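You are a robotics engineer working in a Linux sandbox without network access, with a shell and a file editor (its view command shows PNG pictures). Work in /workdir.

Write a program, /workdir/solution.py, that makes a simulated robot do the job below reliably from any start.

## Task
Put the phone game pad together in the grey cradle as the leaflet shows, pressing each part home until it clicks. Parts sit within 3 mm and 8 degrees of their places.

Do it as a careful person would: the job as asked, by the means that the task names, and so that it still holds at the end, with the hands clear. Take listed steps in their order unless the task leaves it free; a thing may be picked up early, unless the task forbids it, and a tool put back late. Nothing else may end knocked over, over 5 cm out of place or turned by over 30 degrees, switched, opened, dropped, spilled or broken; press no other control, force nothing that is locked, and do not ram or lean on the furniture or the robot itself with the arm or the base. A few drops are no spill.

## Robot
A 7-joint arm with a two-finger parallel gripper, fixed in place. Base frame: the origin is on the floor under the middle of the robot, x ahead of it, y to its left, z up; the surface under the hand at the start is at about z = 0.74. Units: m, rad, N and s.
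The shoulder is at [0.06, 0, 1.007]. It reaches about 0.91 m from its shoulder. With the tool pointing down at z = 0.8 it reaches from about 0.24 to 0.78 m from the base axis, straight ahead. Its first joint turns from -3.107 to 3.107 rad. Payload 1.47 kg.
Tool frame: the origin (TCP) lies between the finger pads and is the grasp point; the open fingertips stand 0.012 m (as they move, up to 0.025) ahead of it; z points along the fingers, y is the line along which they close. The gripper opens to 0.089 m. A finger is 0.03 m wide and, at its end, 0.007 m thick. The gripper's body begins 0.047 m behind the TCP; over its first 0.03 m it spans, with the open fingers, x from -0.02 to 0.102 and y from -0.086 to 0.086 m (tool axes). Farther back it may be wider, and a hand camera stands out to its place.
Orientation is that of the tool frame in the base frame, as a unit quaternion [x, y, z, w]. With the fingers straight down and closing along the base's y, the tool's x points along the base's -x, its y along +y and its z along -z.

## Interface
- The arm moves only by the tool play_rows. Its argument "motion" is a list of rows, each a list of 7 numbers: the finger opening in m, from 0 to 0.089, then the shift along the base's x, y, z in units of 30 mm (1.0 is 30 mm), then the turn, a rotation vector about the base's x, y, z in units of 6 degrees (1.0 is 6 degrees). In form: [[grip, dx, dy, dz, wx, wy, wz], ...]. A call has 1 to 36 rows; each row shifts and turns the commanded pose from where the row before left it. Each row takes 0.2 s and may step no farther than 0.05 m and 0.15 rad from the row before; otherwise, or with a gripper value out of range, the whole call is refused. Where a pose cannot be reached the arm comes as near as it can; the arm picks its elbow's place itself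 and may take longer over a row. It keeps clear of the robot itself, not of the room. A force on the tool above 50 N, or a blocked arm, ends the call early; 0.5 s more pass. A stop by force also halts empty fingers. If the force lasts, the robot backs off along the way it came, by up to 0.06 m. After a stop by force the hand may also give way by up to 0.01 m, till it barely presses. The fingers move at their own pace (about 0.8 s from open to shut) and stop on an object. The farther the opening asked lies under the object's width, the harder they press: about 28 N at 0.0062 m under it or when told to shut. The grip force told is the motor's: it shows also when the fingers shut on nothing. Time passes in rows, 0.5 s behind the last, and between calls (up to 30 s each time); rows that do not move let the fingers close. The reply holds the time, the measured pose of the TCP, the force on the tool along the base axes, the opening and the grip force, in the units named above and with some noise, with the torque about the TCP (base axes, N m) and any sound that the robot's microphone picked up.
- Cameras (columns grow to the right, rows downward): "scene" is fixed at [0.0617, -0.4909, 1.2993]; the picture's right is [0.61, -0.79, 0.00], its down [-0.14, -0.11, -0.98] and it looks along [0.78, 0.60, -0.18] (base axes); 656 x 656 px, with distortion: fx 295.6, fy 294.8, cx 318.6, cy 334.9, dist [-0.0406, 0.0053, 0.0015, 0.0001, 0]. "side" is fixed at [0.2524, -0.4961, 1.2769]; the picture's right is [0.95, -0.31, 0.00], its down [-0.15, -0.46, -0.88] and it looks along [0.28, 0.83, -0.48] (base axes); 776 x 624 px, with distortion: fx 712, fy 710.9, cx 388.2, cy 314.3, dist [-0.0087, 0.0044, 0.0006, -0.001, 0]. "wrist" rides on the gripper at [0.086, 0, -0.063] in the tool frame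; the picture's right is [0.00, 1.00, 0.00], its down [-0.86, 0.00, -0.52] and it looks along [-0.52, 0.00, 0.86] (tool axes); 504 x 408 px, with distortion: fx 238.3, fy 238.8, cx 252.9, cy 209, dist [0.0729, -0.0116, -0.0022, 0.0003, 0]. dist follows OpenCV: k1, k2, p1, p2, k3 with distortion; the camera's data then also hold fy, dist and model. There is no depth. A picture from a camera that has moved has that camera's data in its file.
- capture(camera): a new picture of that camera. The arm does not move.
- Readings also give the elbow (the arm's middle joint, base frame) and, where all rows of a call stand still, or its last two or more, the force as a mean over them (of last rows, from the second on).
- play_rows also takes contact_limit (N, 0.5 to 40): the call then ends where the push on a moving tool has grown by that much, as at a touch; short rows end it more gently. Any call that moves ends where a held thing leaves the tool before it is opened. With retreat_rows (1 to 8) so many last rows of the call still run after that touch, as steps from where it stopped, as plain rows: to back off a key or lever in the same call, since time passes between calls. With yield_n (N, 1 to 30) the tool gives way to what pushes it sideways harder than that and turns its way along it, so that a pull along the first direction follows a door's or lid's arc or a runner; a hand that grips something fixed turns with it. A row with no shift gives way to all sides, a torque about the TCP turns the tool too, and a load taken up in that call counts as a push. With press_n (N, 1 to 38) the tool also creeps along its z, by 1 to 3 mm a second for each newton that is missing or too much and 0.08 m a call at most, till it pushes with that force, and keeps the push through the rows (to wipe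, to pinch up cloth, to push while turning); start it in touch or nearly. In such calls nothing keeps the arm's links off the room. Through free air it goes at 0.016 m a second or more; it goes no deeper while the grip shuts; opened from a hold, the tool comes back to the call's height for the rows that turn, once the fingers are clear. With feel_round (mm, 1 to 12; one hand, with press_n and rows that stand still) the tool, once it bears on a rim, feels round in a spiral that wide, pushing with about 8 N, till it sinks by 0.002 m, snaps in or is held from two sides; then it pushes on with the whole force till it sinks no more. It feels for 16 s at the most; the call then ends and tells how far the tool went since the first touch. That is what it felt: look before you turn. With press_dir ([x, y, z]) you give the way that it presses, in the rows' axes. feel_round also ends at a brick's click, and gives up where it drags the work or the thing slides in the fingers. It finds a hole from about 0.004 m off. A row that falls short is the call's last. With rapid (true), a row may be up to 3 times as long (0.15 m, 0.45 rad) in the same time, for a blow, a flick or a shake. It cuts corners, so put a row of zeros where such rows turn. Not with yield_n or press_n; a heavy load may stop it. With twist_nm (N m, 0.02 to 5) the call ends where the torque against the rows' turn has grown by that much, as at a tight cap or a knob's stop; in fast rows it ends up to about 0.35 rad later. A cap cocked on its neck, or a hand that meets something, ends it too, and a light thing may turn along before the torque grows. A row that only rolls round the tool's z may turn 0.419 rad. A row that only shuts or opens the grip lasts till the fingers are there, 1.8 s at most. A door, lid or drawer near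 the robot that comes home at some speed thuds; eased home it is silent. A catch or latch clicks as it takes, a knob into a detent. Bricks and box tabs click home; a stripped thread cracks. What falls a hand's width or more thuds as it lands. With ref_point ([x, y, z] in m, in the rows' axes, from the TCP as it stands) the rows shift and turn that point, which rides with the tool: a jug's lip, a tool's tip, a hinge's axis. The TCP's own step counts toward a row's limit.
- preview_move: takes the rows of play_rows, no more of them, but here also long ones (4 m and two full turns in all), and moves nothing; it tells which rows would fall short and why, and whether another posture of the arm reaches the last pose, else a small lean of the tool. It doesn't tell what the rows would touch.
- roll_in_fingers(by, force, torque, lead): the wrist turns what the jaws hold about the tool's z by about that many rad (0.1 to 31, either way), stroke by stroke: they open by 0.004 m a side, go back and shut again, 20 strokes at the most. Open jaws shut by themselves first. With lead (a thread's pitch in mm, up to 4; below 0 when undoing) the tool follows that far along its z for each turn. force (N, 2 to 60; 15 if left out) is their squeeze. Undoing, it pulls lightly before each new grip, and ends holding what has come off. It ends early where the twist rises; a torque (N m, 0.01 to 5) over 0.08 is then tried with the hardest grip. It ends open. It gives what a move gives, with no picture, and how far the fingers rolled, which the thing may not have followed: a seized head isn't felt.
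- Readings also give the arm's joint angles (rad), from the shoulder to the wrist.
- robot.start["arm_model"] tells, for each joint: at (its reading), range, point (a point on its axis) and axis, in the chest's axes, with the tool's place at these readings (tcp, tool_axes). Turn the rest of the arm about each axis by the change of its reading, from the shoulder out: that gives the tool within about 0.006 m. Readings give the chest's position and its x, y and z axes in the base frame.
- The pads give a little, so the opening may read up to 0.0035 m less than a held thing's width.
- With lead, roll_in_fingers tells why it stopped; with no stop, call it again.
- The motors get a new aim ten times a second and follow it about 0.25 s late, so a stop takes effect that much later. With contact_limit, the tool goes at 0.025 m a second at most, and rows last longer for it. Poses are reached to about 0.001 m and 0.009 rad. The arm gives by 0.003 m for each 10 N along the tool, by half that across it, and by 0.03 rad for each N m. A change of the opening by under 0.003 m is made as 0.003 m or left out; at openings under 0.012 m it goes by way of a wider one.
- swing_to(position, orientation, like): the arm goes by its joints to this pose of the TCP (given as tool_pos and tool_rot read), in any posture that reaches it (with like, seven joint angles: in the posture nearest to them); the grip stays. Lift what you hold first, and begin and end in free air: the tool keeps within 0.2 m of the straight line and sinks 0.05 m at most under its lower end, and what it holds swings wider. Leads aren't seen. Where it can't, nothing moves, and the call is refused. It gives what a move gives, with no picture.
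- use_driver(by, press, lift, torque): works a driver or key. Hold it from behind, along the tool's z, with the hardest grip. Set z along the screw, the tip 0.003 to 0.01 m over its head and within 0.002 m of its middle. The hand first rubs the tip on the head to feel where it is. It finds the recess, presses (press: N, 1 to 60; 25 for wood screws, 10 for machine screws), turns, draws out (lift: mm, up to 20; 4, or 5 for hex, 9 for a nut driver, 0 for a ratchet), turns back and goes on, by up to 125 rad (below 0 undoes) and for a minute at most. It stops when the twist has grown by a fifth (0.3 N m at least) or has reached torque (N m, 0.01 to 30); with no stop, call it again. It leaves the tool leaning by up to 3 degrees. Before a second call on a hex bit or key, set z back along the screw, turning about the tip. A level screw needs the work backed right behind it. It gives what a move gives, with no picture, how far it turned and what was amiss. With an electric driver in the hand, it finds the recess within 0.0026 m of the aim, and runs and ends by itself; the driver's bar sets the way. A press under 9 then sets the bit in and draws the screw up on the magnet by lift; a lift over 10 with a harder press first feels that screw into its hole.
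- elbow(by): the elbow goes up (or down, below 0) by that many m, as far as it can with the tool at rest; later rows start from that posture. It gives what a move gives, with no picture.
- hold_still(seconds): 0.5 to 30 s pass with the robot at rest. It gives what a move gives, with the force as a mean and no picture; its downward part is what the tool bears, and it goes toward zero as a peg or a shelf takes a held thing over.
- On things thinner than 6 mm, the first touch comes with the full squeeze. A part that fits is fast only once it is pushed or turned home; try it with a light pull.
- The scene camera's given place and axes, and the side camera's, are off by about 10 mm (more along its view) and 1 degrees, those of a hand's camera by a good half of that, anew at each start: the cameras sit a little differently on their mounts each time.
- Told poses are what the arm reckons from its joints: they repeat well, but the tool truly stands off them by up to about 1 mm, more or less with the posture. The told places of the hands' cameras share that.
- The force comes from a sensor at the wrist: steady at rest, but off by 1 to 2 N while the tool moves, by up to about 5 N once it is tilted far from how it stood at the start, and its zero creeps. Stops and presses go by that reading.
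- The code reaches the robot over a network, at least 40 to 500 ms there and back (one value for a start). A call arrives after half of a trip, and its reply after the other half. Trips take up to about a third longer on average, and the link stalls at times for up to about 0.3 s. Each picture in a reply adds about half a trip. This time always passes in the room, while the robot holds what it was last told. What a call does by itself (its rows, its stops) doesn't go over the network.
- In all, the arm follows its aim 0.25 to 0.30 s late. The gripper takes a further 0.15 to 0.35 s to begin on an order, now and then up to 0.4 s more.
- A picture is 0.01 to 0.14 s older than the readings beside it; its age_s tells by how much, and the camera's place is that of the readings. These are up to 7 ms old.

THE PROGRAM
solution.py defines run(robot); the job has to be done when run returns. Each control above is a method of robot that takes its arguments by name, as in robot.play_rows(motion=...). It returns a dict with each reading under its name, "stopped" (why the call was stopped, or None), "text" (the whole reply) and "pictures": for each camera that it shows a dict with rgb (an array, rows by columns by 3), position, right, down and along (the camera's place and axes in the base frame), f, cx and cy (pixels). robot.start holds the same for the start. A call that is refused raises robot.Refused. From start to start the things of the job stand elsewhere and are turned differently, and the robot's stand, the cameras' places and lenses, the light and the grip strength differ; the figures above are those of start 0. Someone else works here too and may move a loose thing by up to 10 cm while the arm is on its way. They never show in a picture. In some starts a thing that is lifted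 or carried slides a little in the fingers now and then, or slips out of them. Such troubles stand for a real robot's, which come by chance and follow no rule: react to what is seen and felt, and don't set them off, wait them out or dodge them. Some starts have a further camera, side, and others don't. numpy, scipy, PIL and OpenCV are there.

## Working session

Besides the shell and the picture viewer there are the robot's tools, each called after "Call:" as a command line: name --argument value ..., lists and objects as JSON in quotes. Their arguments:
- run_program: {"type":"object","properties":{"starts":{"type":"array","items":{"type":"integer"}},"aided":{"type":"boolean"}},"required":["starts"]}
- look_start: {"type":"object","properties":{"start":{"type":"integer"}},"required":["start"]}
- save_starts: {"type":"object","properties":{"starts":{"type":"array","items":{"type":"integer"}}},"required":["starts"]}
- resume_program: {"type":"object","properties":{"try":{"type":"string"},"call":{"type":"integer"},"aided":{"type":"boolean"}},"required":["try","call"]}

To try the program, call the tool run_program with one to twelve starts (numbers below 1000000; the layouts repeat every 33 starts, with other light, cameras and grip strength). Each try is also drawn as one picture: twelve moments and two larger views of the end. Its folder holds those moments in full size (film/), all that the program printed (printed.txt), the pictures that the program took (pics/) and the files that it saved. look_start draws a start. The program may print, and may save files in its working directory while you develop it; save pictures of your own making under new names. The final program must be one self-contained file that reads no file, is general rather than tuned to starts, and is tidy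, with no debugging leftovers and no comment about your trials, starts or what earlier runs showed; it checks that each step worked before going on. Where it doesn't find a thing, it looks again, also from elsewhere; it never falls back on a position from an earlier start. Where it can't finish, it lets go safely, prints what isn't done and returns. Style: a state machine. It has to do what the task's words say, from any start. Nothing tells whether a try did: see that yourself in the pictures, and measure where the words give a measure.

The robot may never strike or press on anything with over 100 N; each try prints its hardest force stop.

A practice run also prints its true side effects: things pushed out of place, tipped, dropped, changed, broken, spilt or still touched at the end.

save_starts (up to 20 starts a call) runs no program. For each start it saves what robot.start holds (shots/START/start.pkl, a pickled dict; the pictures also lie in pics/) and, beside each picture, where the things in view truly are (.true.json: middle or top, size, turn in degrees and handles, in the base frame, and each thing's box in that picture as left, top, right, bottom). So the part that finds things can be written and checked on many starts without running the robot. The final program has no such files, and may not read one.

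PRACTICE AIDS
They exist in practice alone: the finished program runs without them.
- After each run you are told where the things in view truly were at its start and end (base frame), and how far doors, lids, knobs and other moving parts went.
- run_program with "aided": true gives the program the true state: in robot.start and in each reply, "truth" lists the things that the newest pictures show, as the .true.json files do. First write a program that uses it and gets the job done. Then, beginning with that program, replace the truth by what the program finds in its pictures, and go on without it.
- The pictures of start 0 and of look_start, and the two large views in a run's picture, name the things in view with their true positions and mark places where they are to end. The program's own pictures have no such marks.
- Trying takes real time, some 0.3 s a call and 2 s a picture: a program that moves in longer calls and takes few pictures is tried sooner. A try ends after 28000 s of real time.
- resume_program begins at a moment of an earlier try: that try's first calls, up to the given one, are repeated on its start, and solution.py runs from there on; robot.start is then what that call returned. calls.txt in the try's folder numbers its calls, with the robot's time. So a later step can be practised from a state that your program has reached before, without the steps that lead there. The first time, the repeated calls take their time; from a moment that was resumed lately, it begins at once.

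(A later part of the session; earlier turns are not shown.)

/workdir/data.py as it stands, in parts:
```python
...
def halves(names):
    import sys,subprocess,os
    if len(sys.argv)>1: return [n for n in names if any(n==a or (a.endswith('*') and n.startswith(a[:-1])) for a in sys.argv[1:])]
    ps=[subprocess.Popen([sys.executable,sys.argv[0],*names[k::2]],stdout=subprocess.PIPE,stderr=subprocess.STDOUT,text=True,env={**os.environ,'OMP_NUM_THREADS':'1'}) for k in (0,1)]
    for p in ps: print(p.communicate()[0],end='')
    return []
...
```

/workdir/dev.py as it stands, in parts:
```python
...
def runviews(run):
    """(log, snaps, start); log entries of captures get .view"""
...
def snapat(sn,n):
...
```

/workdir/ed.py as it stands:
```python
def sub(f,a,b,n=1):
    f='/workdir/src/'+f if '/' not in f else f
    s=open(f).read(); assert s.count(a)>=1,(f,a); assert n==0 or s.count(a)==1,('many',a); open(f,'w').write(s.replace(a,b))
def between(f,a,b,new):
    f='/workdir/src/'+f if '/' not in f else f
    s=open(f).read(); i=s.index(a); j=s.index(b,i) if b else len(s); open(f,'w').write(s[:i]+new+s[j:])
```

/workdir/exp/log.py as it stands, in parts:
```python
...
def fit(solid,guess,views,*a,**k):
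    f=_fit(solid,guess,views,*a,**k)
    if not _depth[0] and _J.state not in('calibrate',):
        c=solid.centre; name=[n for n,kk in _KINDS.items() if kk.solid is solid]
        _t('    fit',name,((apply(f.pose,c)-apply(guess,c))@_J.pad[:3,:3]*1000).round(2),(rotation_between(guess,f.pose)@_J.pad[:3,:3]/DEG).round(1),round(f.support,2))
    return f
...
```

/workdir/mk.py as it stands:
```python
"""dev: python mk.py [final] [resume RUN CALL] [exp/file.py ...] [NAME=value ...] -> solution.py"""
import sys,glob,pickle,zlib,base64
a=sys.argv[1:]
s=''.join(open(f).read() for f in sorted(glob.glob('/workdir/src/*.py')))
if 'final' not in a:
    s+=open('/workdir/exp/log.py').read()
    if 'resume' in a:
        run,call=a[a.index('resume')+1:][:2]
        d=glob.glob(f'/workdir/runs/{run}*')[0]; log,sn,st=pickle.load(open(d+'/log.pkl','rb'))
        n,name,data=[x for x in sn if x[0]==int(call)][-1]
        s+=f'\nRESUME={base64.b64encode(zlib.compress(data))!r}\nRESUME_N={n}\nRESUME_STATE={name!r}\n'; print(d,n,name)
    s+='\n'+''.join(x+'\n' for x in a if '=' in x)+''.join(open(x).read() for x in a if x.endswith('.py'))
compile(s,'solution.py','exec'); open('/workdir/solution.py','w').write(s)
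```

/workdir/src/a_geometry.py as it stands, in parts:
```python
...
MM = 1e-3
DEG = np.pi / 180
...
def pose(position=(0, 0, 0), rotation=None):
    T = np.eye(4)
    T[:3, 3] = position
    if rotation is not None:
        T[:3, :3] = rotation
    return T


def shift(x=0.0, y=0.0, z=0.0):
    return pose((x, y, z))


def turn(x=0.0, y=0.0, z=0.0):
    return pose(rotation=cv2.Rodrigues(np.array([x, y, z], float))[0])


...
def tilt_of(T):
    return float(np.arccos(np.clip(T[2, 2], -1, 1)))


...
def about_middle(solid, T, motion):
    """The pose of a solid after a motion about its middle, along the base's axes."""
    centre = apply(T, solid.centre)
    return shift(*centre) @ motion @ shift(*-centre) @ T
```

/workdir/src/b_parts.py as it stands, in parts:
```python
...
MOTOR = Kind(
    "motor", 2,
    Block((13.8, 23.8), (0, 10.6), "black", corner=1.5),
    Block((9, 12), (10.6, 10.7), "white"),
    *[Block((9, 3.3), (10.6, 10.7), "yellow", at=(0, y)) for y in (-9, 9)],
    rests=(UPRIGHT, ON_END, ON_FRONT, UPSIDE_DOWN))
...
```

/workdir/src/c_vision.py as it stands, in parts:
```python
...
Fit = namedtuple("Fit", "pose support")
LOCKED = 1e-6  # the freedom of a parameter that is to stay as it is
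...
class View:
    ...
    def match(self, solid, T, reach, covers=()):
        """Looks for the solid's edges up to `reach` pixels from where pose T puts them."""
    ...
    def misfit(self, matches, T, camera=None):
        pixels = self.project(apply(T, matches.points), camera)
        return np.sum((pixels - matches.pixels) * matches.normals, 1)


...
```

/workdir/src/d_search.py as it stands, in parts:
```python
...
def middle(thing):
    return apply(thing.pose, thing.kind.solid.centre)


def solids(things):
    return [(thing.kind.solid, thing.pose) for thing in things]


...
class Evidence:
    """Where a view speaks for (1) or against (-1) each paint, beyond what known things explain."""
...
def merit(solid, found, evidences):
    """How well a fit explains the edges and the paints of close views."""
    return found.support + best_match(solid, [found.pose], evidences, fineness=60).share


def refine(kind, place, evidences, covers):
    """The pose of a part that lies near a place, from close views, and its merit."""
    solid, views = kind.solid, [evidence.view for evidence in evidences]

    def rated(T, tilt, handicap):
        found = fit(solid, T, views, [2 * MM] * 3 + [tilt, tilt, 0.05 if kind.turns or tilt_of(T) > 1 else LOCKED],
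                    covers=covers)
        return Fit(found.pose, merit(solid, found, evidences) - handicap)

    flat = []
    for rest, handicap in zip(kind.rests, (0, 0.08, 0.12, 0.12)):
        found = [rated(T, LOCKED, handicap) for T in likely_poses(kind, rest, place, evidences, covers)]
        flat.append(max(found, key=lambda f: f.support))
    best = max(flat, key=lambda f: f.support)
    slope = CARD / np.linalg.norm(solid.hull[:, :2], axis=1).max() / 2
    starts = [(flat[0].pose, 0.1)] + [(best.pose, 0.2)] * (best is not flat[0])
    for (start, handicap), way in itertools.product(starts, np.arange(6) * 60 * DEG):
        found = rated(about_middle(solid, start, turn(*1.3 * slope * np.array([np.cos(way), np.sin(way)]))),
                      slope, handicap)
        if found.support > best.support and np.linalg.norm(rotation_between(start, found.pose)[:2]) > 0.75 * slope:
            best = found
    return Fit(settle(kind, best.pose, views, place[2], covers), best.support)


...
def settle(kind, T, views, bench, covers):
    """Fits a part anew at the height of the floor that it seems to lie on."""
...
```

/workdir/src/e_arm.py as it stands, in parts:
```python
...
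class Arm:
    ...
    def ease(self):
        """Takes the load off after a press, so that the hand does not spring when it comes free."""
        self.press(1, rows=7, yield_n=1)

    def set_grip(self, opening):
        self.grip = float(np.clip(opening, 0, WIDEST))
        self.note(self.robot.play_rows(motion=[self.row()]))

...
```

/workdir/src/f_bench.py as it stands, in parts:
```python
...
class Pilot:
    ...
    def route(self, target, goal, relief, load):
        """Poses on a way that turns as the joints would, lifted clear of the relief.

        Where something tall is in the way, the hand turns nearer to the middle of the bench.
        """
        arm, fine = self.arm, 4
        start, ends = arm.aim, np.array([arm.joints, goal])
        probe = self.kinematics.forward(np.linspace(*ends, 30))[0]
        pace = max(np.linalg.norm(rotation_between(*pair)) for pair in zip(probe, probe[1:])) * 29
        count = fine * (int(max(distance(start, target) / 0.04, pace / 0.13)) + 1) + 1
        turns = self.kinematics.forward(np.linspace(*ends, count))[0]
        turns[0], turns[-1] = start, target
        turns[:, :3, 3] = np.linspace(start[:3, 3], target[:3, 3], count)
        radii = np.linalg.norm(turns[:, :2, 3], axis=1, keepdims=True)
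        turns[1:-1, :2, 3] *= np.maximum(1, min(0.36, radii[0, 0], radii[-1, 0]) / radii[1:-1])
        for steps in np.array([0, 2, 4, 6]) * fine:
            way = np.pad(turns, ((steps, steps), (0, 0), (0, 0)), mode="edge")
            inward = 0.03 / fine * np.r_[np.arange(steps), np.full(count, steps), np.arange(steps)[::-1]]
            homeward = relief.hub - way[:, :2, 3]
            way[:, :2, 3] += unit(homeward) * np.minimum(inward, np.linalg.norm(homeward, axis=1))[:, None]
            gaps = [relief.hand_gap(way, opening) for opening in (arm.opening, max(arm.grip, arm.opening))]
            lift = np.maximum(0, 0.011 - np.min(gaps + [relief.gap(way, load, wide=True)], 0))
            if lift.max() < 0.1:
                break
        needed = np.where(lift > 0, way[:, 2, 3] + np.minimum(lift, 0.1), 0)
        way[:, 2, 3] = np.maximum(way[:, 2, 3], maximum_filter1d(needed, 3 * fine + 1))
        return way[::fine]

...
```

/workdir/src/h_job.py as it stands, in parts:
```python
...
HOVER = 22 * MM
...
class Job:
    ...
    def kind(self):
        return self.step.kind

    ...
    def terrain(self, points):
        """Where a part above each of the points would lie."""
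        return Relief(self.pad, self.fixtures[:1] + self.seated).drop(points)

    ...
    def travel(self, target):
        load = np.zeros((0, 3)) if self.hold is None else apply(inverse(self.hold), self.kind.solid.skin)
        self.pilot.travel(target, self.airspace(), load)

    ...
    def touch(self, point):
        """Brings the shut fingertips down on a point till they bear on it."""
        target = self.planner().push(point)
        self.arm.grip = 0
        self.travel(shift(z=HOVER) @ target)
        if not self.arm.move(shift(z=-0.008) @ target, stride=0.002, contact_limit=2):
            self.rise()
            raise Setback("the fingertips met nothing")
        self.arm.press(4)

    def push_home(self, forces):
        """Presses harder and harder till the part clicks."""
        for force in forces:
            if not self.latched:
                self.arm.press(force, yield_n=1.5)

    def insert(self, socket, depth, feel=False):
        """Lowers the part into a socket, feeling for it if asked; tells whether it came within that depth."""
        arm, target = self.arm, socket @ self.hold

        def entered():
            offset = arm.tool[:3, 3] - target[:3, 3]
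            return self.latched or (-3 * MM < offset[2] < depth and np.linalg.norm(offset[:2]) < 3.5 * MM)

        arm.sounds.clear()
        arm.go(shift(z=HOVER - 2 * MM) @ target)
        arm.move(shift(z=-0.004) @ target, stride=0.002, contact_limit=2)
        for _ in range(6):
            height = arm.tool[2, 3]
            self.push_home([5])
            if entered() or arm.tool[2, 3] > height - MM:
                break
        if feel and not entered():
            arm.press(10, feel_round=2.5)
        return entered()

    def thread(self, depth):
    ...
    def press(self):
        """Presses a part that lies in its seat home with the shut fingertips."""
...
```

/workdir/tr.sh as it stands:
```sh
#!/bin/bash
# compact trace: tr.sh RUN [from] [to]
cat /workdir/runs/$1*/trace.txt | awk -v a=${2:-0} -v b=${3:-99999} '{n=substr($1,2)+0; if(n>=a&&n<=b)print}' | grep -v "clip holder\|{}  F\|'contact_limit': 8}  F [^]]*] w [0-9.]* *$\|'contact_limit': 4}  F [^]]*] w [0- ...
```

```bash
cd /workdir && cat t45.py | head -30; cat lg.py; W=330 ./tr.sh 024_start217 326 420 | grep "motor" | cut -c1-250 | head -20
```

```text
"""overlay of the part as known at call N on views: RUN N n1,n2"""
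exec(open('data.py').read())
import sys
ims=[];labs=[]
log,sn,st=runviews(sys.argv[1]); J=snapat(sn,int(sys.argv[2]))
for n in map(int,sys.argv[3].split(',')):
    v=[e['view'] for e in log if 'view' in e and e['n']>=n][0]
    ims.append(overlay(v,[(J.kind.solid,J.part.pose)],size=(520,420),pad=int(sys.argv[4]) if len(sys.argv)>4 else 20,gamma=0.45)); labs.append(f'{v.n}')
sheet(ims,3,labels=labs)
"""lg.py RUN from to [name]: raw replies"""
import os,sys; os.environ['OMP_NUM_THREADS']='1'
exec(open('/workdir/data.py').read())
log,sn,st=runviews(sys.argv[1]); J=snapat(sn,int(sys.argv[2])+1); nm=sys.argv[4] if len(sys.argv)>4 else J.kind.name; P=inverse(J.pad)
for e in log:
    if int(sys.argv[2])<=e['n']<=int(sys.argv[3]):
        r=e['reply']; tr=[((apply(P,t['centre'])*1000).round().astype(int).tolist(),round(t['yaw']-yaw_of(J.pad)/DEG),t['tilt']) for t in r.get('truth') or [] if nm.split()[-1 if 'butt' not in nm else 0] in t['name']]
        print(e['n'],e['state'][:4],e['name'][:4],e['args'].get('motion',''),*([r['opening'],r['gripper_force'],(np.array(r['contact_force'])@J.pad[:3,:3]).round(1),(apply(P,r['tool_pos'])*1000).round(1),(r['stopped'] or '')[:50],r.get('heard','')] if 'opening' in r else []),tr)
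[326] LOCATE 2 motor | refine [359.7 -205.3 11.9] y2.0 t90.0 1.58 | at [359.7 -205.3 11.9] y2.0 t90.0 plan BENCH [211.2 -180. 2.7] y-90.0 t13.0 w14/22 l12>-65 [-0. 0.9 13.1] cpu12
[330] PICK 2 motor | fit motor [-0.38 0.28 -0. ] [0. 0. -1.5] 0.83
[338] CARRY 2 motor | fit motor [0.25 0.26 0. ] [0. 0. -0.3] 0.89 | fit motor [-0.08 0.29 0.03] [0. -0. -0.2] 0.93
[343] SET_DOWN 2 motor | c2 F [1.1 -0.1 0.4] LIM  | !! Setback('it has not got to its seat')
[346] RECOVER 2 motor
[346] LOCATE 2 motor | refine [211.1 -180.5 0. ] y89.7 t0.0 1.64 | at [211.1 -180.5 0. ] y89.7 t0.0 plan home w24/32 l25>25 [-11.1 -0. 10.6] cpu4
[350] PICK 2 motor | fit motor [-0.04 -0.68 -0. ] [-0. -0. 0.3] 1.0
[356] CARRY 2 motor | fit motor [0.51 0.17 0. ] [-0. -0. 0.2] 0.75 | fit motor [-0.01 0.15 -0.24] [-0. -0. 0.1] 0.71 | fit cradle [0.54 0.32 0. ] [0. 0. -0.3] 0.73 | fit shell [0.52 -0.02 0. ] [-0. -0. 0.1] 0.35
[360] SEAT 2 motor | c2 [0.6 0.6 1. ] F [0.8 0.3 0. ] LIM  | p5 [0.7 1. 0.8] F [0.7 -1.5 5.5] | p10 [0.6 0.7 0.6] F [0.9 -1.2 10.4] | p16 [0.8 0.4 -0.3] F [1.2 -1.8 15.5] snap | p1 [0.4 -1. -0.1] F [-0.3 0.8 2.7] 
[368] ADVANCE 2 motor
```

```bash
cd /workdir && python lg.py 024_start217 170 330 motor | grep capt | cut -c1-150 | awk 'NR%1==0' | head -40; python t45.py 024_start217 196 193,195,199,206 25
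```

```text
170 surv capt  [([-52, 1, 20], 180, 0), ([224, -14, 9], 79, 180)]
174 loca capt  [([-52, 1, 20], 180, 0), ([224, -14, 9], 79, 180)]
177 loca capt  [([-52, 1, 20], 180, 0), ([224, -14, 9], 79, 180)]
179 pick capt  [([-52, 1, 20], 180, 0), ([224, -14, 9], 79, 180)]
189 carr capt  [([-52, 1, 20], 180, 0), ([211, -181, 33], -90, 90)]
194 loca capt  [([-52, 1, 20], 180, 0), ([210, -181, 12], -89, 90)]
196 loca capt  [([-52, 1, 20], 180, 0), ([210, -181, 12], -89, 90)]
199 pick capt  [([-52, 1, 20], 180, 0), ([210, -181, 12], -89, 90)]
209 carr capt  [([-52, 1, 20], 180, 0), ([210, -180, 29], 90, 167)]
214 loca capt  [([-52, 1, 20], 180, 0), ([211, -180, 6], 90, 180)]
216 loca capt  [([-52, 1, 20], 180, 0), ([211, -180, 6], 90, 180)]
219 pick capt  [([-52, 1, 20], 180, 0), ([211, -180, 6], 90, 180)]
227 carr capt  [([-52, 1, 20], 180, 0), ([211, -180, 34], -89, 90)]
232 loca capt  [([-52, 1, 20], 180, 0), ([210, -180, 12], -89, 90)]
234 loca capt  [([-52, 1, 20], 180, 0), ([210, -180, 12], -89, 90)]
237 pick capt  [([-52, 1, 20], 180, 0), ([210, -180, 12], -89, 90)]
247 carr capt  [([-52, 1, 20], 180, 0), ([209, -180, 32], 91, 155)]
254 loca capt  [([-52, 1, 20], 180, 0), ([214, -181, 6], 90, 180)]
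257 loca capt  [([-52, 1, 20], 180, 0), ([214, -181, 6], 90, 180)]
260 pick capt  [([-52, 1, 20], 180, 0), ([214, -181, 6], 90, 180)]
268 carr capt  [([-52, 1, 20], 180, 0), ([211, -182, 33], 91, 90)]
273 loca capt  [([-52, 1, 20], 180, 0), ([211, -182, 12], 91, 90)]
275 loca capt  [([-52, 1, 20], 180, 0), ([211, -182, 12], 91, 90)]
278 pick capt  [([-52, 1, 20], 180, 0), ([211, -182, 12], 91, 90)]
286 carr capt  [([-52, 1, 20], 180, 0), ([360, -180, 32], 90, 156)]
293 loca capt  [([-52, 1, 20], 180, 0), ([356, -180, 6], 91, 180)]
295 loca capt  [([-52, 1, 20], 180, 0), ([356, -180, 6], 91, 180)]
298 pick capt  [([-52, 1, 20], 180, 0), ([356, -180, 6], 91, 180)]
306 carr capt  [([-52, 1, 20], 180, 0), ([210, -182, 34], -89, 90)]
311 loca capt  [([-52, 1, 20], 180, 0), ([210, -181, 12], -90, 90)]
313 loca capt  [([-52, 1, 20], 180, 0), ([210, -181, 12], -90, 90)]
315 pick capt  [([-52, 1, 20], 180, 0), ([210, -181, 12], -90, 90)]
323 carr capt  [([-52, 1, 20], 180, 0), ([361, -211, 34], 0, 90)]
328 loca capt  [([-52, 1, 20], 180, 0), ([361, -211, 12], 1, 90)]
330 loca capt  [([-52, 1, 20], 180, 0), ([361, -211, 12], 1, 90)]
```

View /workdir/v/a.png

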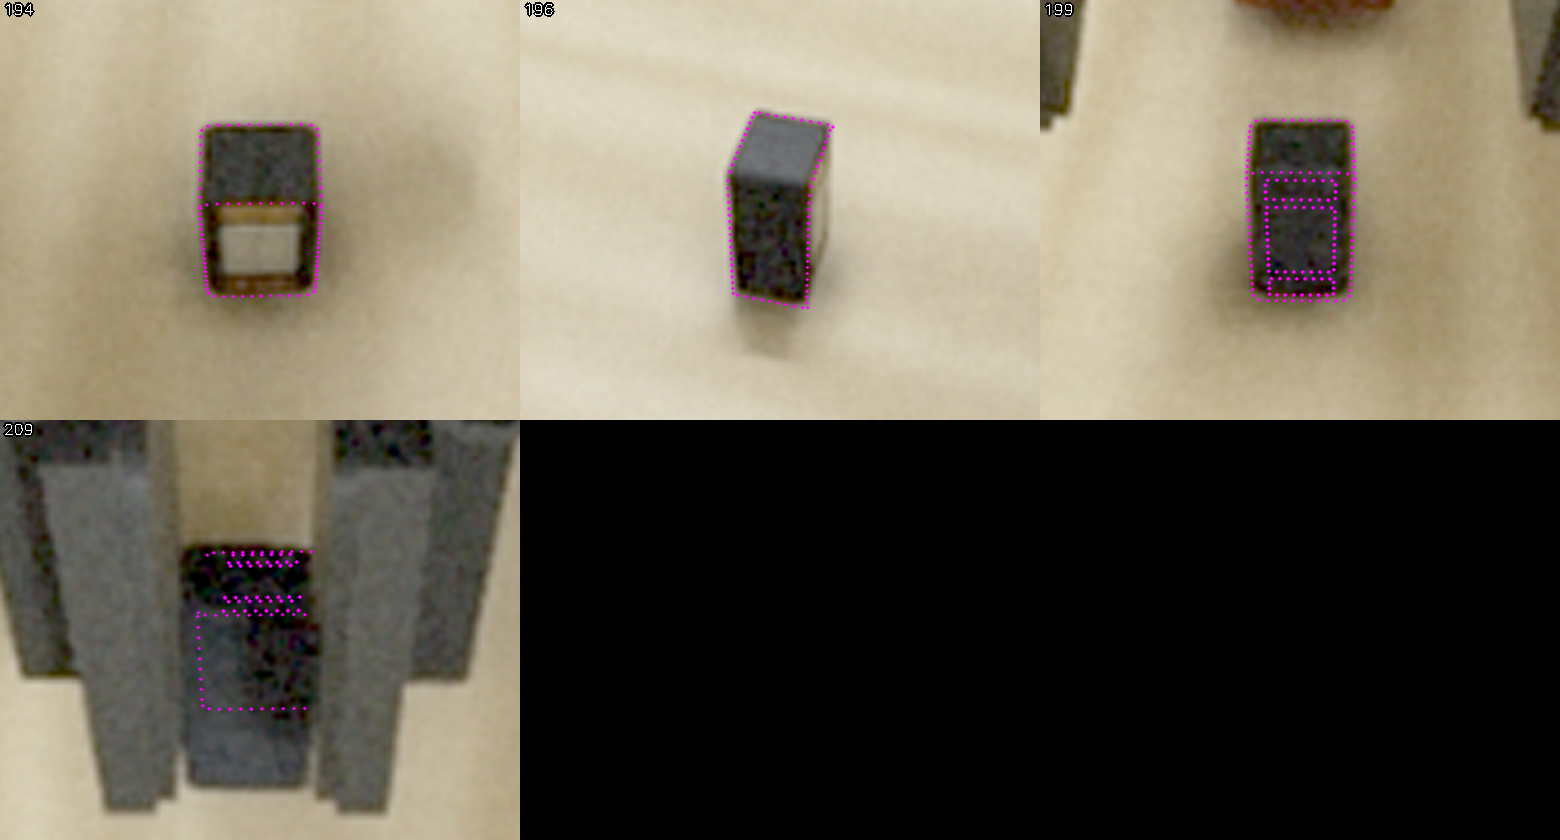

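```bash
cd /workdir && cat data.py | head -70; cat > t49.py <<'E'
"""standing motor: which way round"""
exec(open('data.py').read())
log,sn,st=runviews('024_start217')
for n,m in((192,196),(230,234),(271,275),(309,313),(326,330)):
    J=snapat([x for x in sn if x[0]==n and x[1]=='locate'],n); V=[e['view'] for e in log if 'view' in e and n<e['n']<=m][:2]
    k=J.kind; place=J.terrain(middle(J.part)); cov=solids(J.others); E=[Evidence(v,J.grey,J.others) for v in V]
    b=refine(k,place,E,cov)
    out=[]
    for T in (b.pose,about_middle(k.solid,b.pose,turn(z=np.pi))):
        f=fit(k.solid,T,V,[2*MM]*3+[LOCKED,LOCKED,0.05],covers=cov)
        cnt=sum(v.match(k.solid,f.pose,1.5,cov).expected for v in V)
        out.append(f'z{(f.pose[:3,2]@J.pad[:3,:3]).round(1)} s{f.support:.2f} n{cnt:.0f} share{merit(k.solid,f,E)-f.support:.2f}')
    print(n,'believed',(J.part.pose[:3,2]@J.pad[:3,:3]).round(1),out)
E
OMP_NUM_THREADS=1 python t49.py
```

```text
"""dev: datasets of e4"""
exec(open('/workdir/dev.py').read())
import glob
STARTS=[9,21,2,16,24,26,31,7,1,3,22,12]
def dataset(s):
    f=sorted(glob.glob(f'/workdir/runs/01[12]_start{s}/log.pkl'))[-1]
    log,info,start=pickle.load(open(f,'rb')); return log,info,start
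def mkview(e,mount=np.eye(4)):
    tag,pic,tool,op,tr=e[:5]; v=View(pic); v.tool=tool; v.pose=tool@CAMERA_IN_TOOL@mount; v.covers=[(fingers(op),tool)]; v.tag=tag; v.truth=tr; return v
CAL=pickle.load(open('/workdir/calib.pkl','rb'))
TRUTHKIND={'pad shell':SHELL,'rumble motor':MOTOR,'pouch cell':CELL,'pad circuit board':BOARD,'stick module':STICK,'pad cover':COVER,'steering key':KEY,'thumb cap':CAP,'red button':RED_BUTTON,**{k+' button':v for k,v in BUTTONS.items()}}
def views_of(s):
    log,info,st=dataset(s); mount,pad,_=CAL[s]; return [mkview(e,mount) for e in log],pad,st
def survey_set(name):
    d=pickle.load(open(f'/workdir/sv/{name}.pkl','rb')); V=[]
    for e in d['views']:
        v=View.__new__(View); v.__dict__.update(e); v.rgb=v.rgb.astype(np.float32); v.covers=[(fingers(WIDEST),v.tool)]; V.append(v)
    d['views']=V; d['seated']=[Thing(KINDS[n],T) for n,T in d['seated']]; return d
def survey_names(): return sorted(f.split('/')[-1][:-4] for f in glob.glob('/workdir/sv/*.pkl'))
def halves(names):
    import sys,subprocess,os
    if len(sys.argv)>1: return [n for n in names if any(n==a or (a.endswith('*') and n.startswith(a[:-1])) for a in sys.argv[1:])]
    ps=[subprocess.Popen([sys.executable,sys.argv[0],*names[k::2]],stdout=subprocess.PIPE,stderr=subprocess.STDOUT,text=True,env={**os.environ,'OMP_NUM_THREADS':'1'}) for k in (0,1)]
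    for p in ps: print(p.communicate()[0],end='')
    return []
def close_set(name):
    out=pickle.load(open(f'/workdir/cv/{name}.pkl','rb'))
    for d in out:
        V=[]
        for e in d['views']:
            v=View.__new__(View); v.__dict__.update(e); v.rgb=v.rgb.astype(np.float32); v.covers=[(fingers(WIDEST),v.tool)]; V.append(v)
        d['views']=V; d['kind']=KINDS[d['kind']]; d['others']=[Thing(KINDS[n],T) for n,T in d['others']]
    return out
def close_names(): return sorted(f.split('/')[-1][:-4] for f in glob.glob('/workdir/cv/*.pkl') if len(pickle.load(open(f,'rb'))))
def short(k): return k.name.split()[-1][:4] if 'butt' not in k.name else k.name[:3]
192 believed [-1. -0. -0.] ['z[1. 0. 0.] s0.92 n169 share0.51', 'z[-1. -0. -0.] s0.77 n367 share0.44']
230 believed [-1. -0.  0.] ['z[1. 0. 0.] s0.88 n169 share0.51', 'z[-1. -0. -0.] s0.78 n352 share0.45']
271 believed [-1.  0.  0.] ['z[1. 0. 0.] s0.89 n169 share0.53', 'z[-1. -0. -0.] s0.79 n341 share0.48']
309 believed [-1.  0.  0.] ['z[1. 0. 0.] s0.93 n169 share0.52', 'z[-1. -0. -0.] s0.79 n349 share0.46']
326 believed [0. 1. 0.] ['z[ 0. -1.  0.] s0.89 n141 share0.81', 'z[-0.  1. -0.] s0.49 n295 share0.45']
```

```bash
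cd /workdir && python - <<'E'
from ed import *
sub('d_search.py','''def refine(kind, place''','''def edges_borne_out(solid, T, views, covers):
    """How many more of a solid's edge marks the views have than lack."""
    matches = [view.match(solid, T, 1.5, covers) for view in views]
    return sum(2 * m.weights @ (np.abs(view.misfit(m, T)) < 0.8) - m.expected for view, m in zip(views, matches))


def refine(kind, place''')
sub('d_search.py','''    return Fit(settle(kind, best.pose, views, place[2], covers), best.support)
''','''    twins = [best.pose] + [best.pose @ kind.flip] * (kind is MOTOR)  # only its label tells top from bottom
    T = max(twins, key=lambda twin: edges_borne_out(solid, twin, views, covers))
    return Fit(settle(kind, T, views, place[2], covers), best.support)
''')
sub('f_bench.py','for opening in (arm.opening, max(arm.grip, arm.opening))]','for opening in np.linspace(arm.opening, arm.grip, 3)]')
sub('h_job.py','''        self.arm.grip = 0
        self.travel(shift(z=HOVER) @ target)
''','''        self.travel(shift(z=HOVER) @ target)
        self.arm.set_grip(0)
''')
sub('e_arm.py','self.press(1, rows=7, yield_n=1)','self.press(2, rows=7, yield_n=1)')
E
cat dev.py | head -20; cat > t50.py <<'E'
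"""motor twins"""
exec(open('data.py').read())
for run in halves([d.split('/')[-1] for d in sorted(glob.glob('runs/02[34]_*'))]):
  log,sn,st=runviews(run); out=[]
  for (n,name,_),(m,*_) in zip(sn,sn[1:]):
    if name!='locate': continue
    J=snapat([x for x in sn if x[0]==n and x[1]==name],n)
    if J.kind is not MOTOR: continue
    V=[e['view'] for e in log if 'view' in e and n<e['n']<=m][-2:]
    nx=snapat([x for x in sn if x[0]==m][:1],m)
    if nx.part is None or len(V)<2: continue
    T=nx.part.pose; cov=solids(nx.others)
    out.append(f"t{tilt_of(T)/DEG:.0f}:{edges_borne_out(MOTOR.solid,T,V,cov):.0f}/{edges_borne_out(MOTOR.solid,T@MOTOR.flip,V,cov):.0f}")
  print(run,*out,flush=True)
E
OMP_NUM_THREADS=1 python t50.py
```

```text
"""dev: load the sections as one namespace"""
import glob as _g
for _f in sorted(_g.glob('/workdir/src/*.py')): exec(compile(open(_f).read(),_f,'exec'))
np.set_printoptions(precision=4,suppress=True,linewidth=170)
def overlay(view,items,size=(420,320),pad=8,gamma=0.55,covers=()):
    """crop round the first item, edges drawn as dots; picture turned upright"""
    uvs=[]
    for solid,T in items:
        e=solid.edges(apply(inverse(T),view.eye),0.8/238); P=apply(T,e.points); uvs.append(view.project(P[~view.hides(P,covers)]))
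    box=view.project(apply(items[0][1],items[0][0].hull)); lo=box.min(0)-pad; hi=box.max(0)+pad; s=min(size[0]/(hi-lo)[0],size[1]/(hi-lo)[1]); c=(lo+hi)/2
    A=np.array([[-s,0,size[0]/2+c[0]*s],[0,-s,size[1]/2+c[1]*s]]); im=cv2.warpAffine((255*(np.clip(view.rgb[:,:,::-1],0,255)/255.)**gamma).astype(np.uint8),A,size,flags=cv2.INTER_CUBIC)
    for uv,col in zip(uvs,[(255,0,255),(0,255,0),(255,255,0),(0,0,255)]*9):
        for q in uv@A[:,:2].T+A[:,2]: cv2.circle(im,(int(q[0]*8),int(q[1]*8)),8,col,-1,cv2.LINE_AA,3)
    return im
def sheet(ims,n,name='/workdir/v/a.png',labels=None):
    ims=[i.copy() for i in ims]
    for i,l in zip(ims,labels or []): cv2.putText(i,str(l),(3,14),0,0.5,(0,0,0),3); cv2.putText(i,str(l),(3,14),0,0.5,(255,255,255),1)
    ims=ims+[np.zeros_like(ims[0])]*(-len(ims)%n)
    cv2.imwrite(name,np.vstack([np.hstack(ims[i:i+n]) for i in range(0,len(ims),n)]))
import pickle
023_start167 t0:377/79 t0:302/87
023_start174 t0:403/104 t0:334/117
023_start186 t0:416/135 t0:443/143
023_start189 t0:371/122 t0:423/124
023_start196 t0:428/129 t15:447/141
024_start200 t0:413/110 t0:371/88
024_start206 t11:151/-44 t0:303/120
024_start212 t0:130/-27 t15:360/122
024_start225 t0:435/134 t0:416/141
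023_start172 t0:495/187 t90:47/38 t90:254/98 t0:373/144
023_start181 t0:102/-43 t0:403/135
023_start187 t0:121/-1 t0:288/28
023_start191 t0:389/83 t0:278/64
024_start198 t0:346/71 t0:431/120
024_start202 t0:341/61 t0:401/97
024_start207 t0:412/128 t0:437/135
024_start217 t0:328/61 t0:220/51 t180:98/-146 t90:137/250 t180:92/-130 t90:116/169 t180:94/-99 t90:129/202 t180:88/-124 t90:147/220 t90:87/-15 t0:396/98
024_start229 t15:335/77 t0:377/104
```

```bash
cd /workdir && W=1200 ./tr.sh 024_start207 | grep -B2 -A3 "Setback" | grep -v "SURVEY\|RECOVER\|ADVANCE" | cut -c1-700; echo ======; W=1200 ./tr.sh 024_start212 | grep -B3 -A3 "Setback" | grep -v "SURVEY\|RECOVER\|ADVANCE"| cut -c1-800
```

```text
[75] INSPECT 0 shell | examine [0.1 -0.1 12.5] y0.1 t0.6 0.7 | refine [0.1 -0.1 11.8] y0.2 t0.0 0.7 | examine [0.1 -0.1 12.4] y0.1 t0.5 0.71
[80] LOCATE 1 motor | refine [225.1 -91.2 0. ] y135.8 t0.0 0.26 | !! Setback('it is not where it was expected')
[109] LOCATE 1 motor | refine [145.6 -150.4 0. ] y130.6 t0.0 1.67 | at [145.6 -150.4 0. ] y130.6 t0.0 plan home w24/32 l25>25 [-11.1 0. 10.6] cpu8
--
[189] LOCATE 4 board | refine [-184.4 150.6 12. ] y3.0 t0.0 1.59 | at [-184.4 150.6 12. ] y3.0 t0.0 plan home w42/50 l-57>-57 [45.6 -0. 7.8] cpu8
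[194] PICK 4 board | !! Setback('the arm fell short')
[198] LOCATE 4 board | refine [-184.7 150.7 12. ] y3.0 t0.0 1.56 | at [-184.7 150.7 12. ] y3.0 t0.0 plan home w42/60 l-45>-45 [-10.6 -0. 5.8] cpu8
[204] PICK 4 board | fit board [0.16 0.25 0. ] [-0. 0. -0.] 0.95
--
[282] PICK 7 cover | fit cover [0.33 -0.58 -0. ] [-0. 0. -0.1] 0.79
[291] CARRY 7 cover | fit cover [0.39 0.15 -0. ] [0. -0. 0.2] 0.49 | fit cover [0.23 0.01 -0.01] [0. -0.2 0. ] 0.48 | fit cradle [0.16 -0.27 -0. ] [0. -0. 0.] 0.38 | fit shell [0. 0. 0.] [0. 0. 0.] 0.0
[294] SEAT 7 cover | c2 [-0.1 -0.2 4.5] F [-0.6 0.1 1. ] LIM  | p5 [-0.1 -0.1 3. ] F [0.2 -0.7 3.8] | p5 [-0.3 -0. 3. ] F [0.1 -0.8 4.4] | p10feel2.5} [-1. -1.7 3.1] F [4.8 2.3 9.2] | p1 [-0.5 -2.5 4. ] F [1.1 2.4 0.9] | !! Setback('it did not go in')
[301] CARRY 7 cover | fit cover [0.12 -0.01 -0. ] [-0. 0. -0.] 0.47 | fit cover [0.18 0.02 0.69] [0. -0.3 0.1] 0.51 | fit cradle [-0.08 -0.1 0. ] [-0. 0. -0.] 0.38 | fit shell [0. 0. 0.] [0. 0. 0.] 0.0
[304] SEAT 7 cover | c2 [-0.3 -0.2 5. ] F [-0.4 0.1 0.8] LIM  | p5 [-0.1 -0.1 3.3] F [0.6 -1.3 5.7] | p10 [-0.2 -0.1 3.2] F [0.3 -1.4 8.5] | p16 [-0.3 0.3 2.1] F [1.7 -2.1 15.1] | p24 [0.2 0.8 -2. ] F [2.4 -3.2 22.4] snap | p1 [1. -0.8 -1.3] F [-2. 1.3 2.4] 
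--
[394] LOCATE 12 white button | refine [-285.3 -61.8 5.1] y-2.4 t90.0 1.57 | at [-285.3 -61.8 5.1] y-2.4 t90.0 plan BENCH [-150. -246. 5.1] y-180.0 t90.0 w12/20 l12>12 [-9.7 -0.3 6. ] cpu7
[399] PICK 12 white button | fit white button [0.35 0.02 -0. ] [-0. 0. -1.5] 0.92 | c4 F [-0.3 0.7 0.8] LIM  | !! Setback('the fingers met something')
[408] LOCATE 12 white button | refine [-286.2 -73.4 5.1] y174.4 t90.0 1.61 | at [-285. -61.5 5.1] y174.4 t90.0 plan BENCH [-150. -234.1 5.1] y180.0 t90.0 w12/20 l-12>-12 [12.2 -3.2 5.9] cpu7
[415] PICK 12 white button | fit white button [0.56 0.67 -0. ] [0. -0. 0.1] 0.96
======
[442] LOCATE 15 thumb cap | refine [-142.8 -2. 4. ] y89.8 t0.0 1.65 | at [-142.8 -2. 4. ] y89.8 t0.0 plan home w19/27 l0>0 [0. -0. 8.9] cpu6
[448] PICK 15 thumb cap | fit thumb cap [0.27 0.27 -0. ] [0. -0. 0.] 0.69
[455] CARRY 15 thumb cap | fit thumb cap [0.75 0.24 -0. ] [0. -0. 0.] 0.51 | fit thumb cap [0.03 0.26 -0.34] [-0. -0. 0.1] 0.5 | fit cradle [0.15 0.08 0. ] [0. -0. -0.] 0.82 | fit cover [0.03 -0.21 0. ] [0. -0. -0.1] 0.6
[458] SEAT 15 thumb cap | c2 [0.2 0.2 4.2] F [0.6 -0.4 -0.3] LIM  | p5 [0.3 0.5 3.5] F [1.7 -3. 5.6] | p10feel2.5} [1.8 -3.4 1.1] F [-0.1 1.2 -0.4] stopped in row 5: it sank and bears again, or is held from two sides;  | p1 [1.9 -2.2 0.4] F [0.3 0.7 0.5] | !! Setback('it did not go in')
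[464] CARRY 15 thumb cap | fit thumb cap [0.13 -0.06 0. ] [0. -0. 0.] 0.43 | fit thumb cap [0.01 -0.06 0.11] [-0. -0. 0.1] 0.44 | fit cradle [-0.08 0.09 0. ] [-0. 0. 0.] 0.82 | fit cover [0.14 -0.17 0. ] [0. -0. -0.1] 0.61
[466] SEAT 15 thumb cap | c2 [-0. 0.3 4.9] F [0.7 -0.6 -0.4] LIM  | p5 [-0. 0.8 4.1] F [1.9 -2. 4.4] | p10feel2.5} [2.4 -2.8 0.8] F [-5.1 7.4 5.7] | p1 [1.7 -1.7 0.4] F [-0.9 2.2 1. ] | !! Setback('it did not go in')
[472] CARRY 15 thumb cap | fit thumb cap [0.02 0.05 -0. ] [0. -0. 0.] 0.54 | fit thumb cap [-0.05 0.03 0.1 ] [0. -0. 0.] 0.54
[475] SET_DOWN 15 thumb cap | c2 F [0.6 -0.5 0.1] LIM 
```

```bash
cd /workdir && for s in 206 198 229; do echo == $s; W=1200 ./tr.sh 024_start$s | grep -v "phone clip |.*c2\|ADVANCE\|RECOVER" | grep -B2 -A2 "Setback" | grep -v SURVEY| cut -c1-400; done
```

```text
== 206
[204] PRESS 4 board | c2 [-0.5 -0.2 27.2] F [0.5 0.3 0.4] LIM  | p4} [-1. 0.5 27.2] F [0.1 -0.8 3.5] | p10 [-1.3 1.1 26.7] F [0.5 -1.3 9.1] | p16 [-1.3 0.8 25.6] F [1.5 -1.9 15.3] snap | p1 [0.4 -2.6 26.1] F [0.3 0.1 1.1] 
[211] LOCATE 5 stick module | refine [53.1 -64.5 -0. ] y106.6 t0.0 0.71 | at [53.1 -64.5 -0. ] y106.6 t0.0 plan home w15/23 l0>0 [-5. 0. 4.4] cpu4
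[215] PICK 5 stick module | fit stick module [0.15 0.08 0. ] [-0. 0. 1.6] 0.27 | !! Setback('the fingers did not close on it')
[223] LOCATE 5 stick module | refine [57. -79.4 11.4] y-179.7 t90.0 0.21 | !! Setback('it is not where it was expected')
[252] LOCATE 5 stick module | refine [13.3 -155. -0. ] y105.7 t0.0 1.48 | at [13.3 -155. -0. ] y105.7 t0.0 plan home w15/23 l0>-0 [-0. -0. 4.4] cpu5
== 198
[67] SEAT 0 shell | c2 [-0.2 0.5 0.8] F [0.1 -0.1 0.5] LIM  | p5 [-0.4 0.5 0.6] F [0.2 -1.6 5. ] | p1 [0.2 -0.2 1. ] F [0.1 0.1 1.1] 
[73] INSPECT 0 shell | examine [0.5 -0.1 12.6] y-0.0 t0.1 0.65 | refine [0.5 -0.1 11.8] y-0.1 t0.1 0.64 | examine [0.5 -0.1 12.6] y-0.0 t0.0 0.65
[78] LOCATE 1 motor | refine [279.6 -124.2 0. ] y-115.4 t0.1 0.43 | !! Setback('it is not where it was expected')
[109] LOCATE 1 motor | refine [108.3 -125. 0. ] y81.4 t0.1 1.62 | at [108.3 -125. 0. ] y81.4 t0.1 plan home w24/32 l-25>-25 [-11.1 0. 10.6] cpu8
== 229
[408] CARRY 11 teal button | fit teal button [0.01 -0.05 -0. ] [-0. 0. -0.] 0.77 | fit teal button [-0.06 -0.02 -0.11] [0. -0. -0.] 0.8 | fit cradle [0.06 -0.05 0. ] [-0. -0. 0.1] 0.72 | fit cover [0.17 -0.23 0. ] [0. 0. -0.] 0.8
[412] SEAT 11 teal button | c2 [0.1 0.5 0.8] F [0.8 0.4 1.2] LIM  | p5 [-0. 1. 0.6] F [1.3 -0.2 5.2] | p10 [-0.1 1. -0.4] F [0.6 -1.2 8.7] snap | p1 [-0.2 0.3 -0.1] F [0.9 0.9 0.8] 
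[419] LOCATE 12 white button | refine [266.1 -352.3 0. ] y89.9 t0.0 0.26 | !! Setback('it is not where it was expected')
[451] LOCATE 12 white button | refine [-405.9 65.6 0. ] y89.9 t0.0 1.05 | at [-405.9 65.6 0. ] y89.9 t0.0 plan home w10/18 l25>25 [11.1 0. 12.5] cpu2
```

```bash
cd /workdir && W=700 ./tr.sh 024_start212 420 510 | grep "thumb cap" | grep -v "RECOVER\|ADVANCE" | sed -n '1,4p;11,30p'; python lg.py 024_start212 448 500 cap | cut -c1-190 | sed -n '3,32p'
```

```text
[420] LOCATE 14 thumb cap | refine [-255.3 -125.6 0. ] y89.8 t0.0 1.6 | at [-255.3 -125.6 0. ] y89.8 t0.0 plan home w19/27 l0>0 [0. -0. 9.6] cpu5
[425] PICK 14 thumb cap | fit thumb cap [-0. 0.46 -0. ] [0. -0. 0.] 0.7
[432] CARRY 14 thumb cap | fit thumb cap [0.53 0.1 -0. ] [0. -0. -0.] 0.49 | fit thumb cap [0.07 0.11 -0.1 ] [-0. -0. 0.] 0.49 | fit cradle [0.49 0.14 -0. ] [0. -0. -0.1] 0.84 | fit cover [0. -0.11 0. ] [0. -0. -0.1] 0.84
[434] SEAT 14 thumb cap | c2 [-0.6 -0.3 0.7] F [0.6 -0.5 0.4] LIM  | p5 [-0.6 0.3 0.6] F [0.5 -1.2 4.6] | p10 [-0.5 0.4 0.4] F [1.5 -1.7 9.3] | p16 [-0.2 0.3 -0.8] F [1.1 -2.3 14.7] snap | p1 [0.4 -1.1 -0.4] F [0.5 2.4 1.6] 
[472] CARRY 15 thumb cap | fit thumb cap [0.02 0.05 -0. ] [0. -0. 0.] 0.54 | fit thumb cap [-0.05 0.03 0.1 ] [0. -0. 0.] 0.54
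[475] SET_DOWN 15 thumb cap | c2 F [0.6 -0.5 0.1] LIM 
[478] LOCATE 15 thumb cap | refine [-142.4 -0.2 4. ] y89.8 t0.0 1.59 | at [-142.4 -0.2 4. ] y89.8 t0.0 plan home w19/27 l0>-0 [-0. 0. 8.9] cpu4
[483] PICK 15 thumb cap | fit thumb cap [-0.22 0.49 -0. ] [0. -0. 0.] 0.67
[490] CARRY 15 thumb cap | fit thumb cap [0.97 0.1 0. ] [0. 0. -0.] 0.46 | fit thumb cap [0.07 0.12 -0.09] [-0. 0. 0.] 0.47 | fit cradle [-0.08 -0.01 0. ] [0. -0. -0.] 0.81 | fit cover [-0.25 -0.11 0. ] [-0. 0. 0.] 0.65
[493] SEAT 15 thumb cap | c2 [0.5 0.2 3.9] F [0.9 -0.3 -0.2] LIM  | p5 [0.3 -0.1 0.6] F [1. -0.2 -0.3] | p10 [0.4 0.3 0.3] F [1. 0.6 7.7] | p16 [0.5 0.3 0.1] F [1.2 -0.9 14.6] | p24 [0.7 0.3 -1.2] F [0.9 -1.7 21.8] snap | p1 [1.4 -0.6 -0.7] F [-0.8 1.7 1. ] 
450 pick play 9 0.0517 0.1 [ 0.8 -0.2 -0.4] [-143.6   -0.8   67.4]   [([-21, -9, 48], 72, 0), ([-143, -2, 13], 161, 0)]
451 pick capt  [([-21, -9, 48], 72, 0), ([-143, -2, 13], 161, 0)]
452 pick play 1 0.0264 0.0 [ 0.7 -0.4 -0.4] [-143.7   -0.8   67.2]   [([-21, -9, 48], 72, 0), ([-143, -2, 13], 161, 0)]
453 pick play 1 0.0264 0.0 [ 0.5 -0.5 -0.6] [-142.8   -1.5   49. ]   [([-21, -9, 48], 72, 0), ([-143, -2, 13], 161, 0)]
454 pick play 4 0.0264 0.2 [ 0.2 -0.6 -0.4] [-143.1   -0.8   37.5]   [([-21, -9, 48], 72, 0), ([-143, -2, 13], 161, 0)]
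455 pick play 1 0.0185 27.6 [ 0.4 -0.5 -0.3] [-143.1   -0.7   37.6]   [([-21, -9, 48], 72, 0), ([-143, 0, 14], 161, 2)]
456 carr play 8 0.0185 28.2 [ 0.5 -0.1 -0.3] [ 21.   -9.3 101.7]   [([-21, -9, 48], 72, 0), ([21, -9, 78], 147, 2)]
457 carr play 2 0.0185 27.1 [ 0.5 -0.6 -0.1] [20.4 -8.5 95.1]   [([-21, -9, 48], 72, 0), ([20, -8, 72], 147, 2)]
458 carr capt  [([-21, -9, 48], 72, 0), ([20, -8, 72], 147, 2)]
459 seat play 1 0.0185 27.9 [ 0.4 -0.6 -0.4] [20.4 -8.6 92.7]   [([-21, -9, 48], 72, 0), ([20, -8, 70], 147, 2)]
460 seat play 13 0.0185 27.9 [ 0.6 -0.4 -0.3] [20.3 -9.1 76.8] stopped in row 10: the force on the tool changed b  [([-21, -9, 48], 72, 0), ([20, -9, 54], 147, 2)]
461 seat play 5 0.0185 27.6 [ 1.7 -3.   5.6] [20.4 -8.8 76.1]   [([-21, -9, 48], 72, 0), ([20, -8, 53], 147, 2)]
462 seat play 5 0.0185 27.5 [-0.1  1.2 -0.4] [ 21.9 -12.7  73.7] stopped in row 5: it sank and bears again, or is h  [([-21, -11, 49], 72, 3), ([21, -12, 50], 147, 3)]
463 seat play 7 0.0185 28.3 [0.3 0.7 0.5] [ 22.  -11.5  73. ]   [([-21, -9, 48], 72, 0), ([21, -10, 50], 147, 3)]
464 seat play 1 0.0185 27.6 [ 0.6 -0.6 -1. ] [ 22.2 -11.8  94.3]   [([-21, -9, 48], 72, 0), ([22, -11, 71], 147, 3)]
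465 carr play 3 0.0185 28.0 [ 0.4 -0.6 -0.4] [19.7 -9.2 94.9]   [([-21, -9, 48], 72, 0), ([20, -9, 71], 147, 2)]
466 carr capt  [([-21, -9, 48], 72, 0), ([20, -9, 71], 147, 2)]
467 seat play 1 0.0185 28.0 [ 0.5 -0.5 -0.6] [19.8 -9.  92.7]   [([-21, -9, 48], 72, 0), ([20, -9, 69], 147, 2)]
468 seat play 13 0.0185 28.6 [ 0.7 -0.6 -0.4] [19.8 -9.  77.5] stopped in row 11: the force on the tool changed b  [([-21, -9, 48], 72, 0), ([20, -9, 54], 147, 2)]
469 seat play 5 0.0185 27.9 [ 1.9 -2.   4.4] [19.8 -8.5 76.7]   [([-21, -9, 48], 73, 0), ([20, -8, 53], 147, 2)]
470 seat play 5 0.0185 27.8 [-5.1  7.4  5.7] [ 22.2 -12.1  73.4]   [([-21, -11, 49], 72, 2), ([22, -11, 50], 148, 3)]
471 seat play 7 0.0185 27.1 [-0.9  2.2  1. ] [ 21.5 -11.   73. ]   [([-21, -10, 49], 72, 1), ([21, -11, 50], 147, 1)]
472 seat play 1 0.0185 27.8 [ 0.3 -0.5 -0.3] [ 22.  -11.9  93.5]   [([-21, -9, 48], 72, 0), ([22, -12, 70], 147, 1)]
473 carr play 7 0.0185 27.6 [ 0.7 -0.5 -0.2] [-143.2   -0.2   87.1]   [([-21, -9, 48], 72, 0), ([-143, 1, 64], 161, 2)]
474 carr play 2 0.0185 27.7 [ 0.8 -0.3 -0.4] [-143.4   -0.5   59.8]   [([-21, -9, 48], 72, 0), ([-143, 0, 36], 161, 2)]
475 carr capt  [([-21, -9, 48], 72, 0), ([-143, 0, 36], 161, 2)]
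476 set_ play 11 0.0185 28.2 [ 0.6 -0.5  0.1] [-142.5   -0.4   37.1] stopped in row 10: the force on the tool changed b  [([-21, -9, 48], 72, 0), ([-143, 0, 14], 161, 2)]
477 set_ play 1 0.0273 0.0 [ 0.2 -0.4 -0.6] [-142.5   -0.4   37. ]   [([-21, -9, 48], 72, 0), ([-143, 1, 13], 161, 0)]
478 set_ play 1 0.0273 0.0 [ 0.6 -0.5 -0.3] [-143.     0.1   72.6]   [([-21, -9, 48], 72, 0), ([-143, 1, 13], 161, 0)]
479 loca play 4 0.0889 0.0 [ 0.7 -0.  -0.1] [-91.9  12.6  80.5]   [([-21, -9, 48], 72, 0), ([-143, 1, 13], 161, 0)]
```

```bash
cd /workdir && python - <<'E'
from ed import *
sub('h_job.py','''            arm.press(10, feel_round=2.5)
''','''            arm.press(10, feel_round=2.5)
            self.push_home([5])
''')
E
python mk.py && cp -r src bak/src_2340
```

```text
(no output)
```

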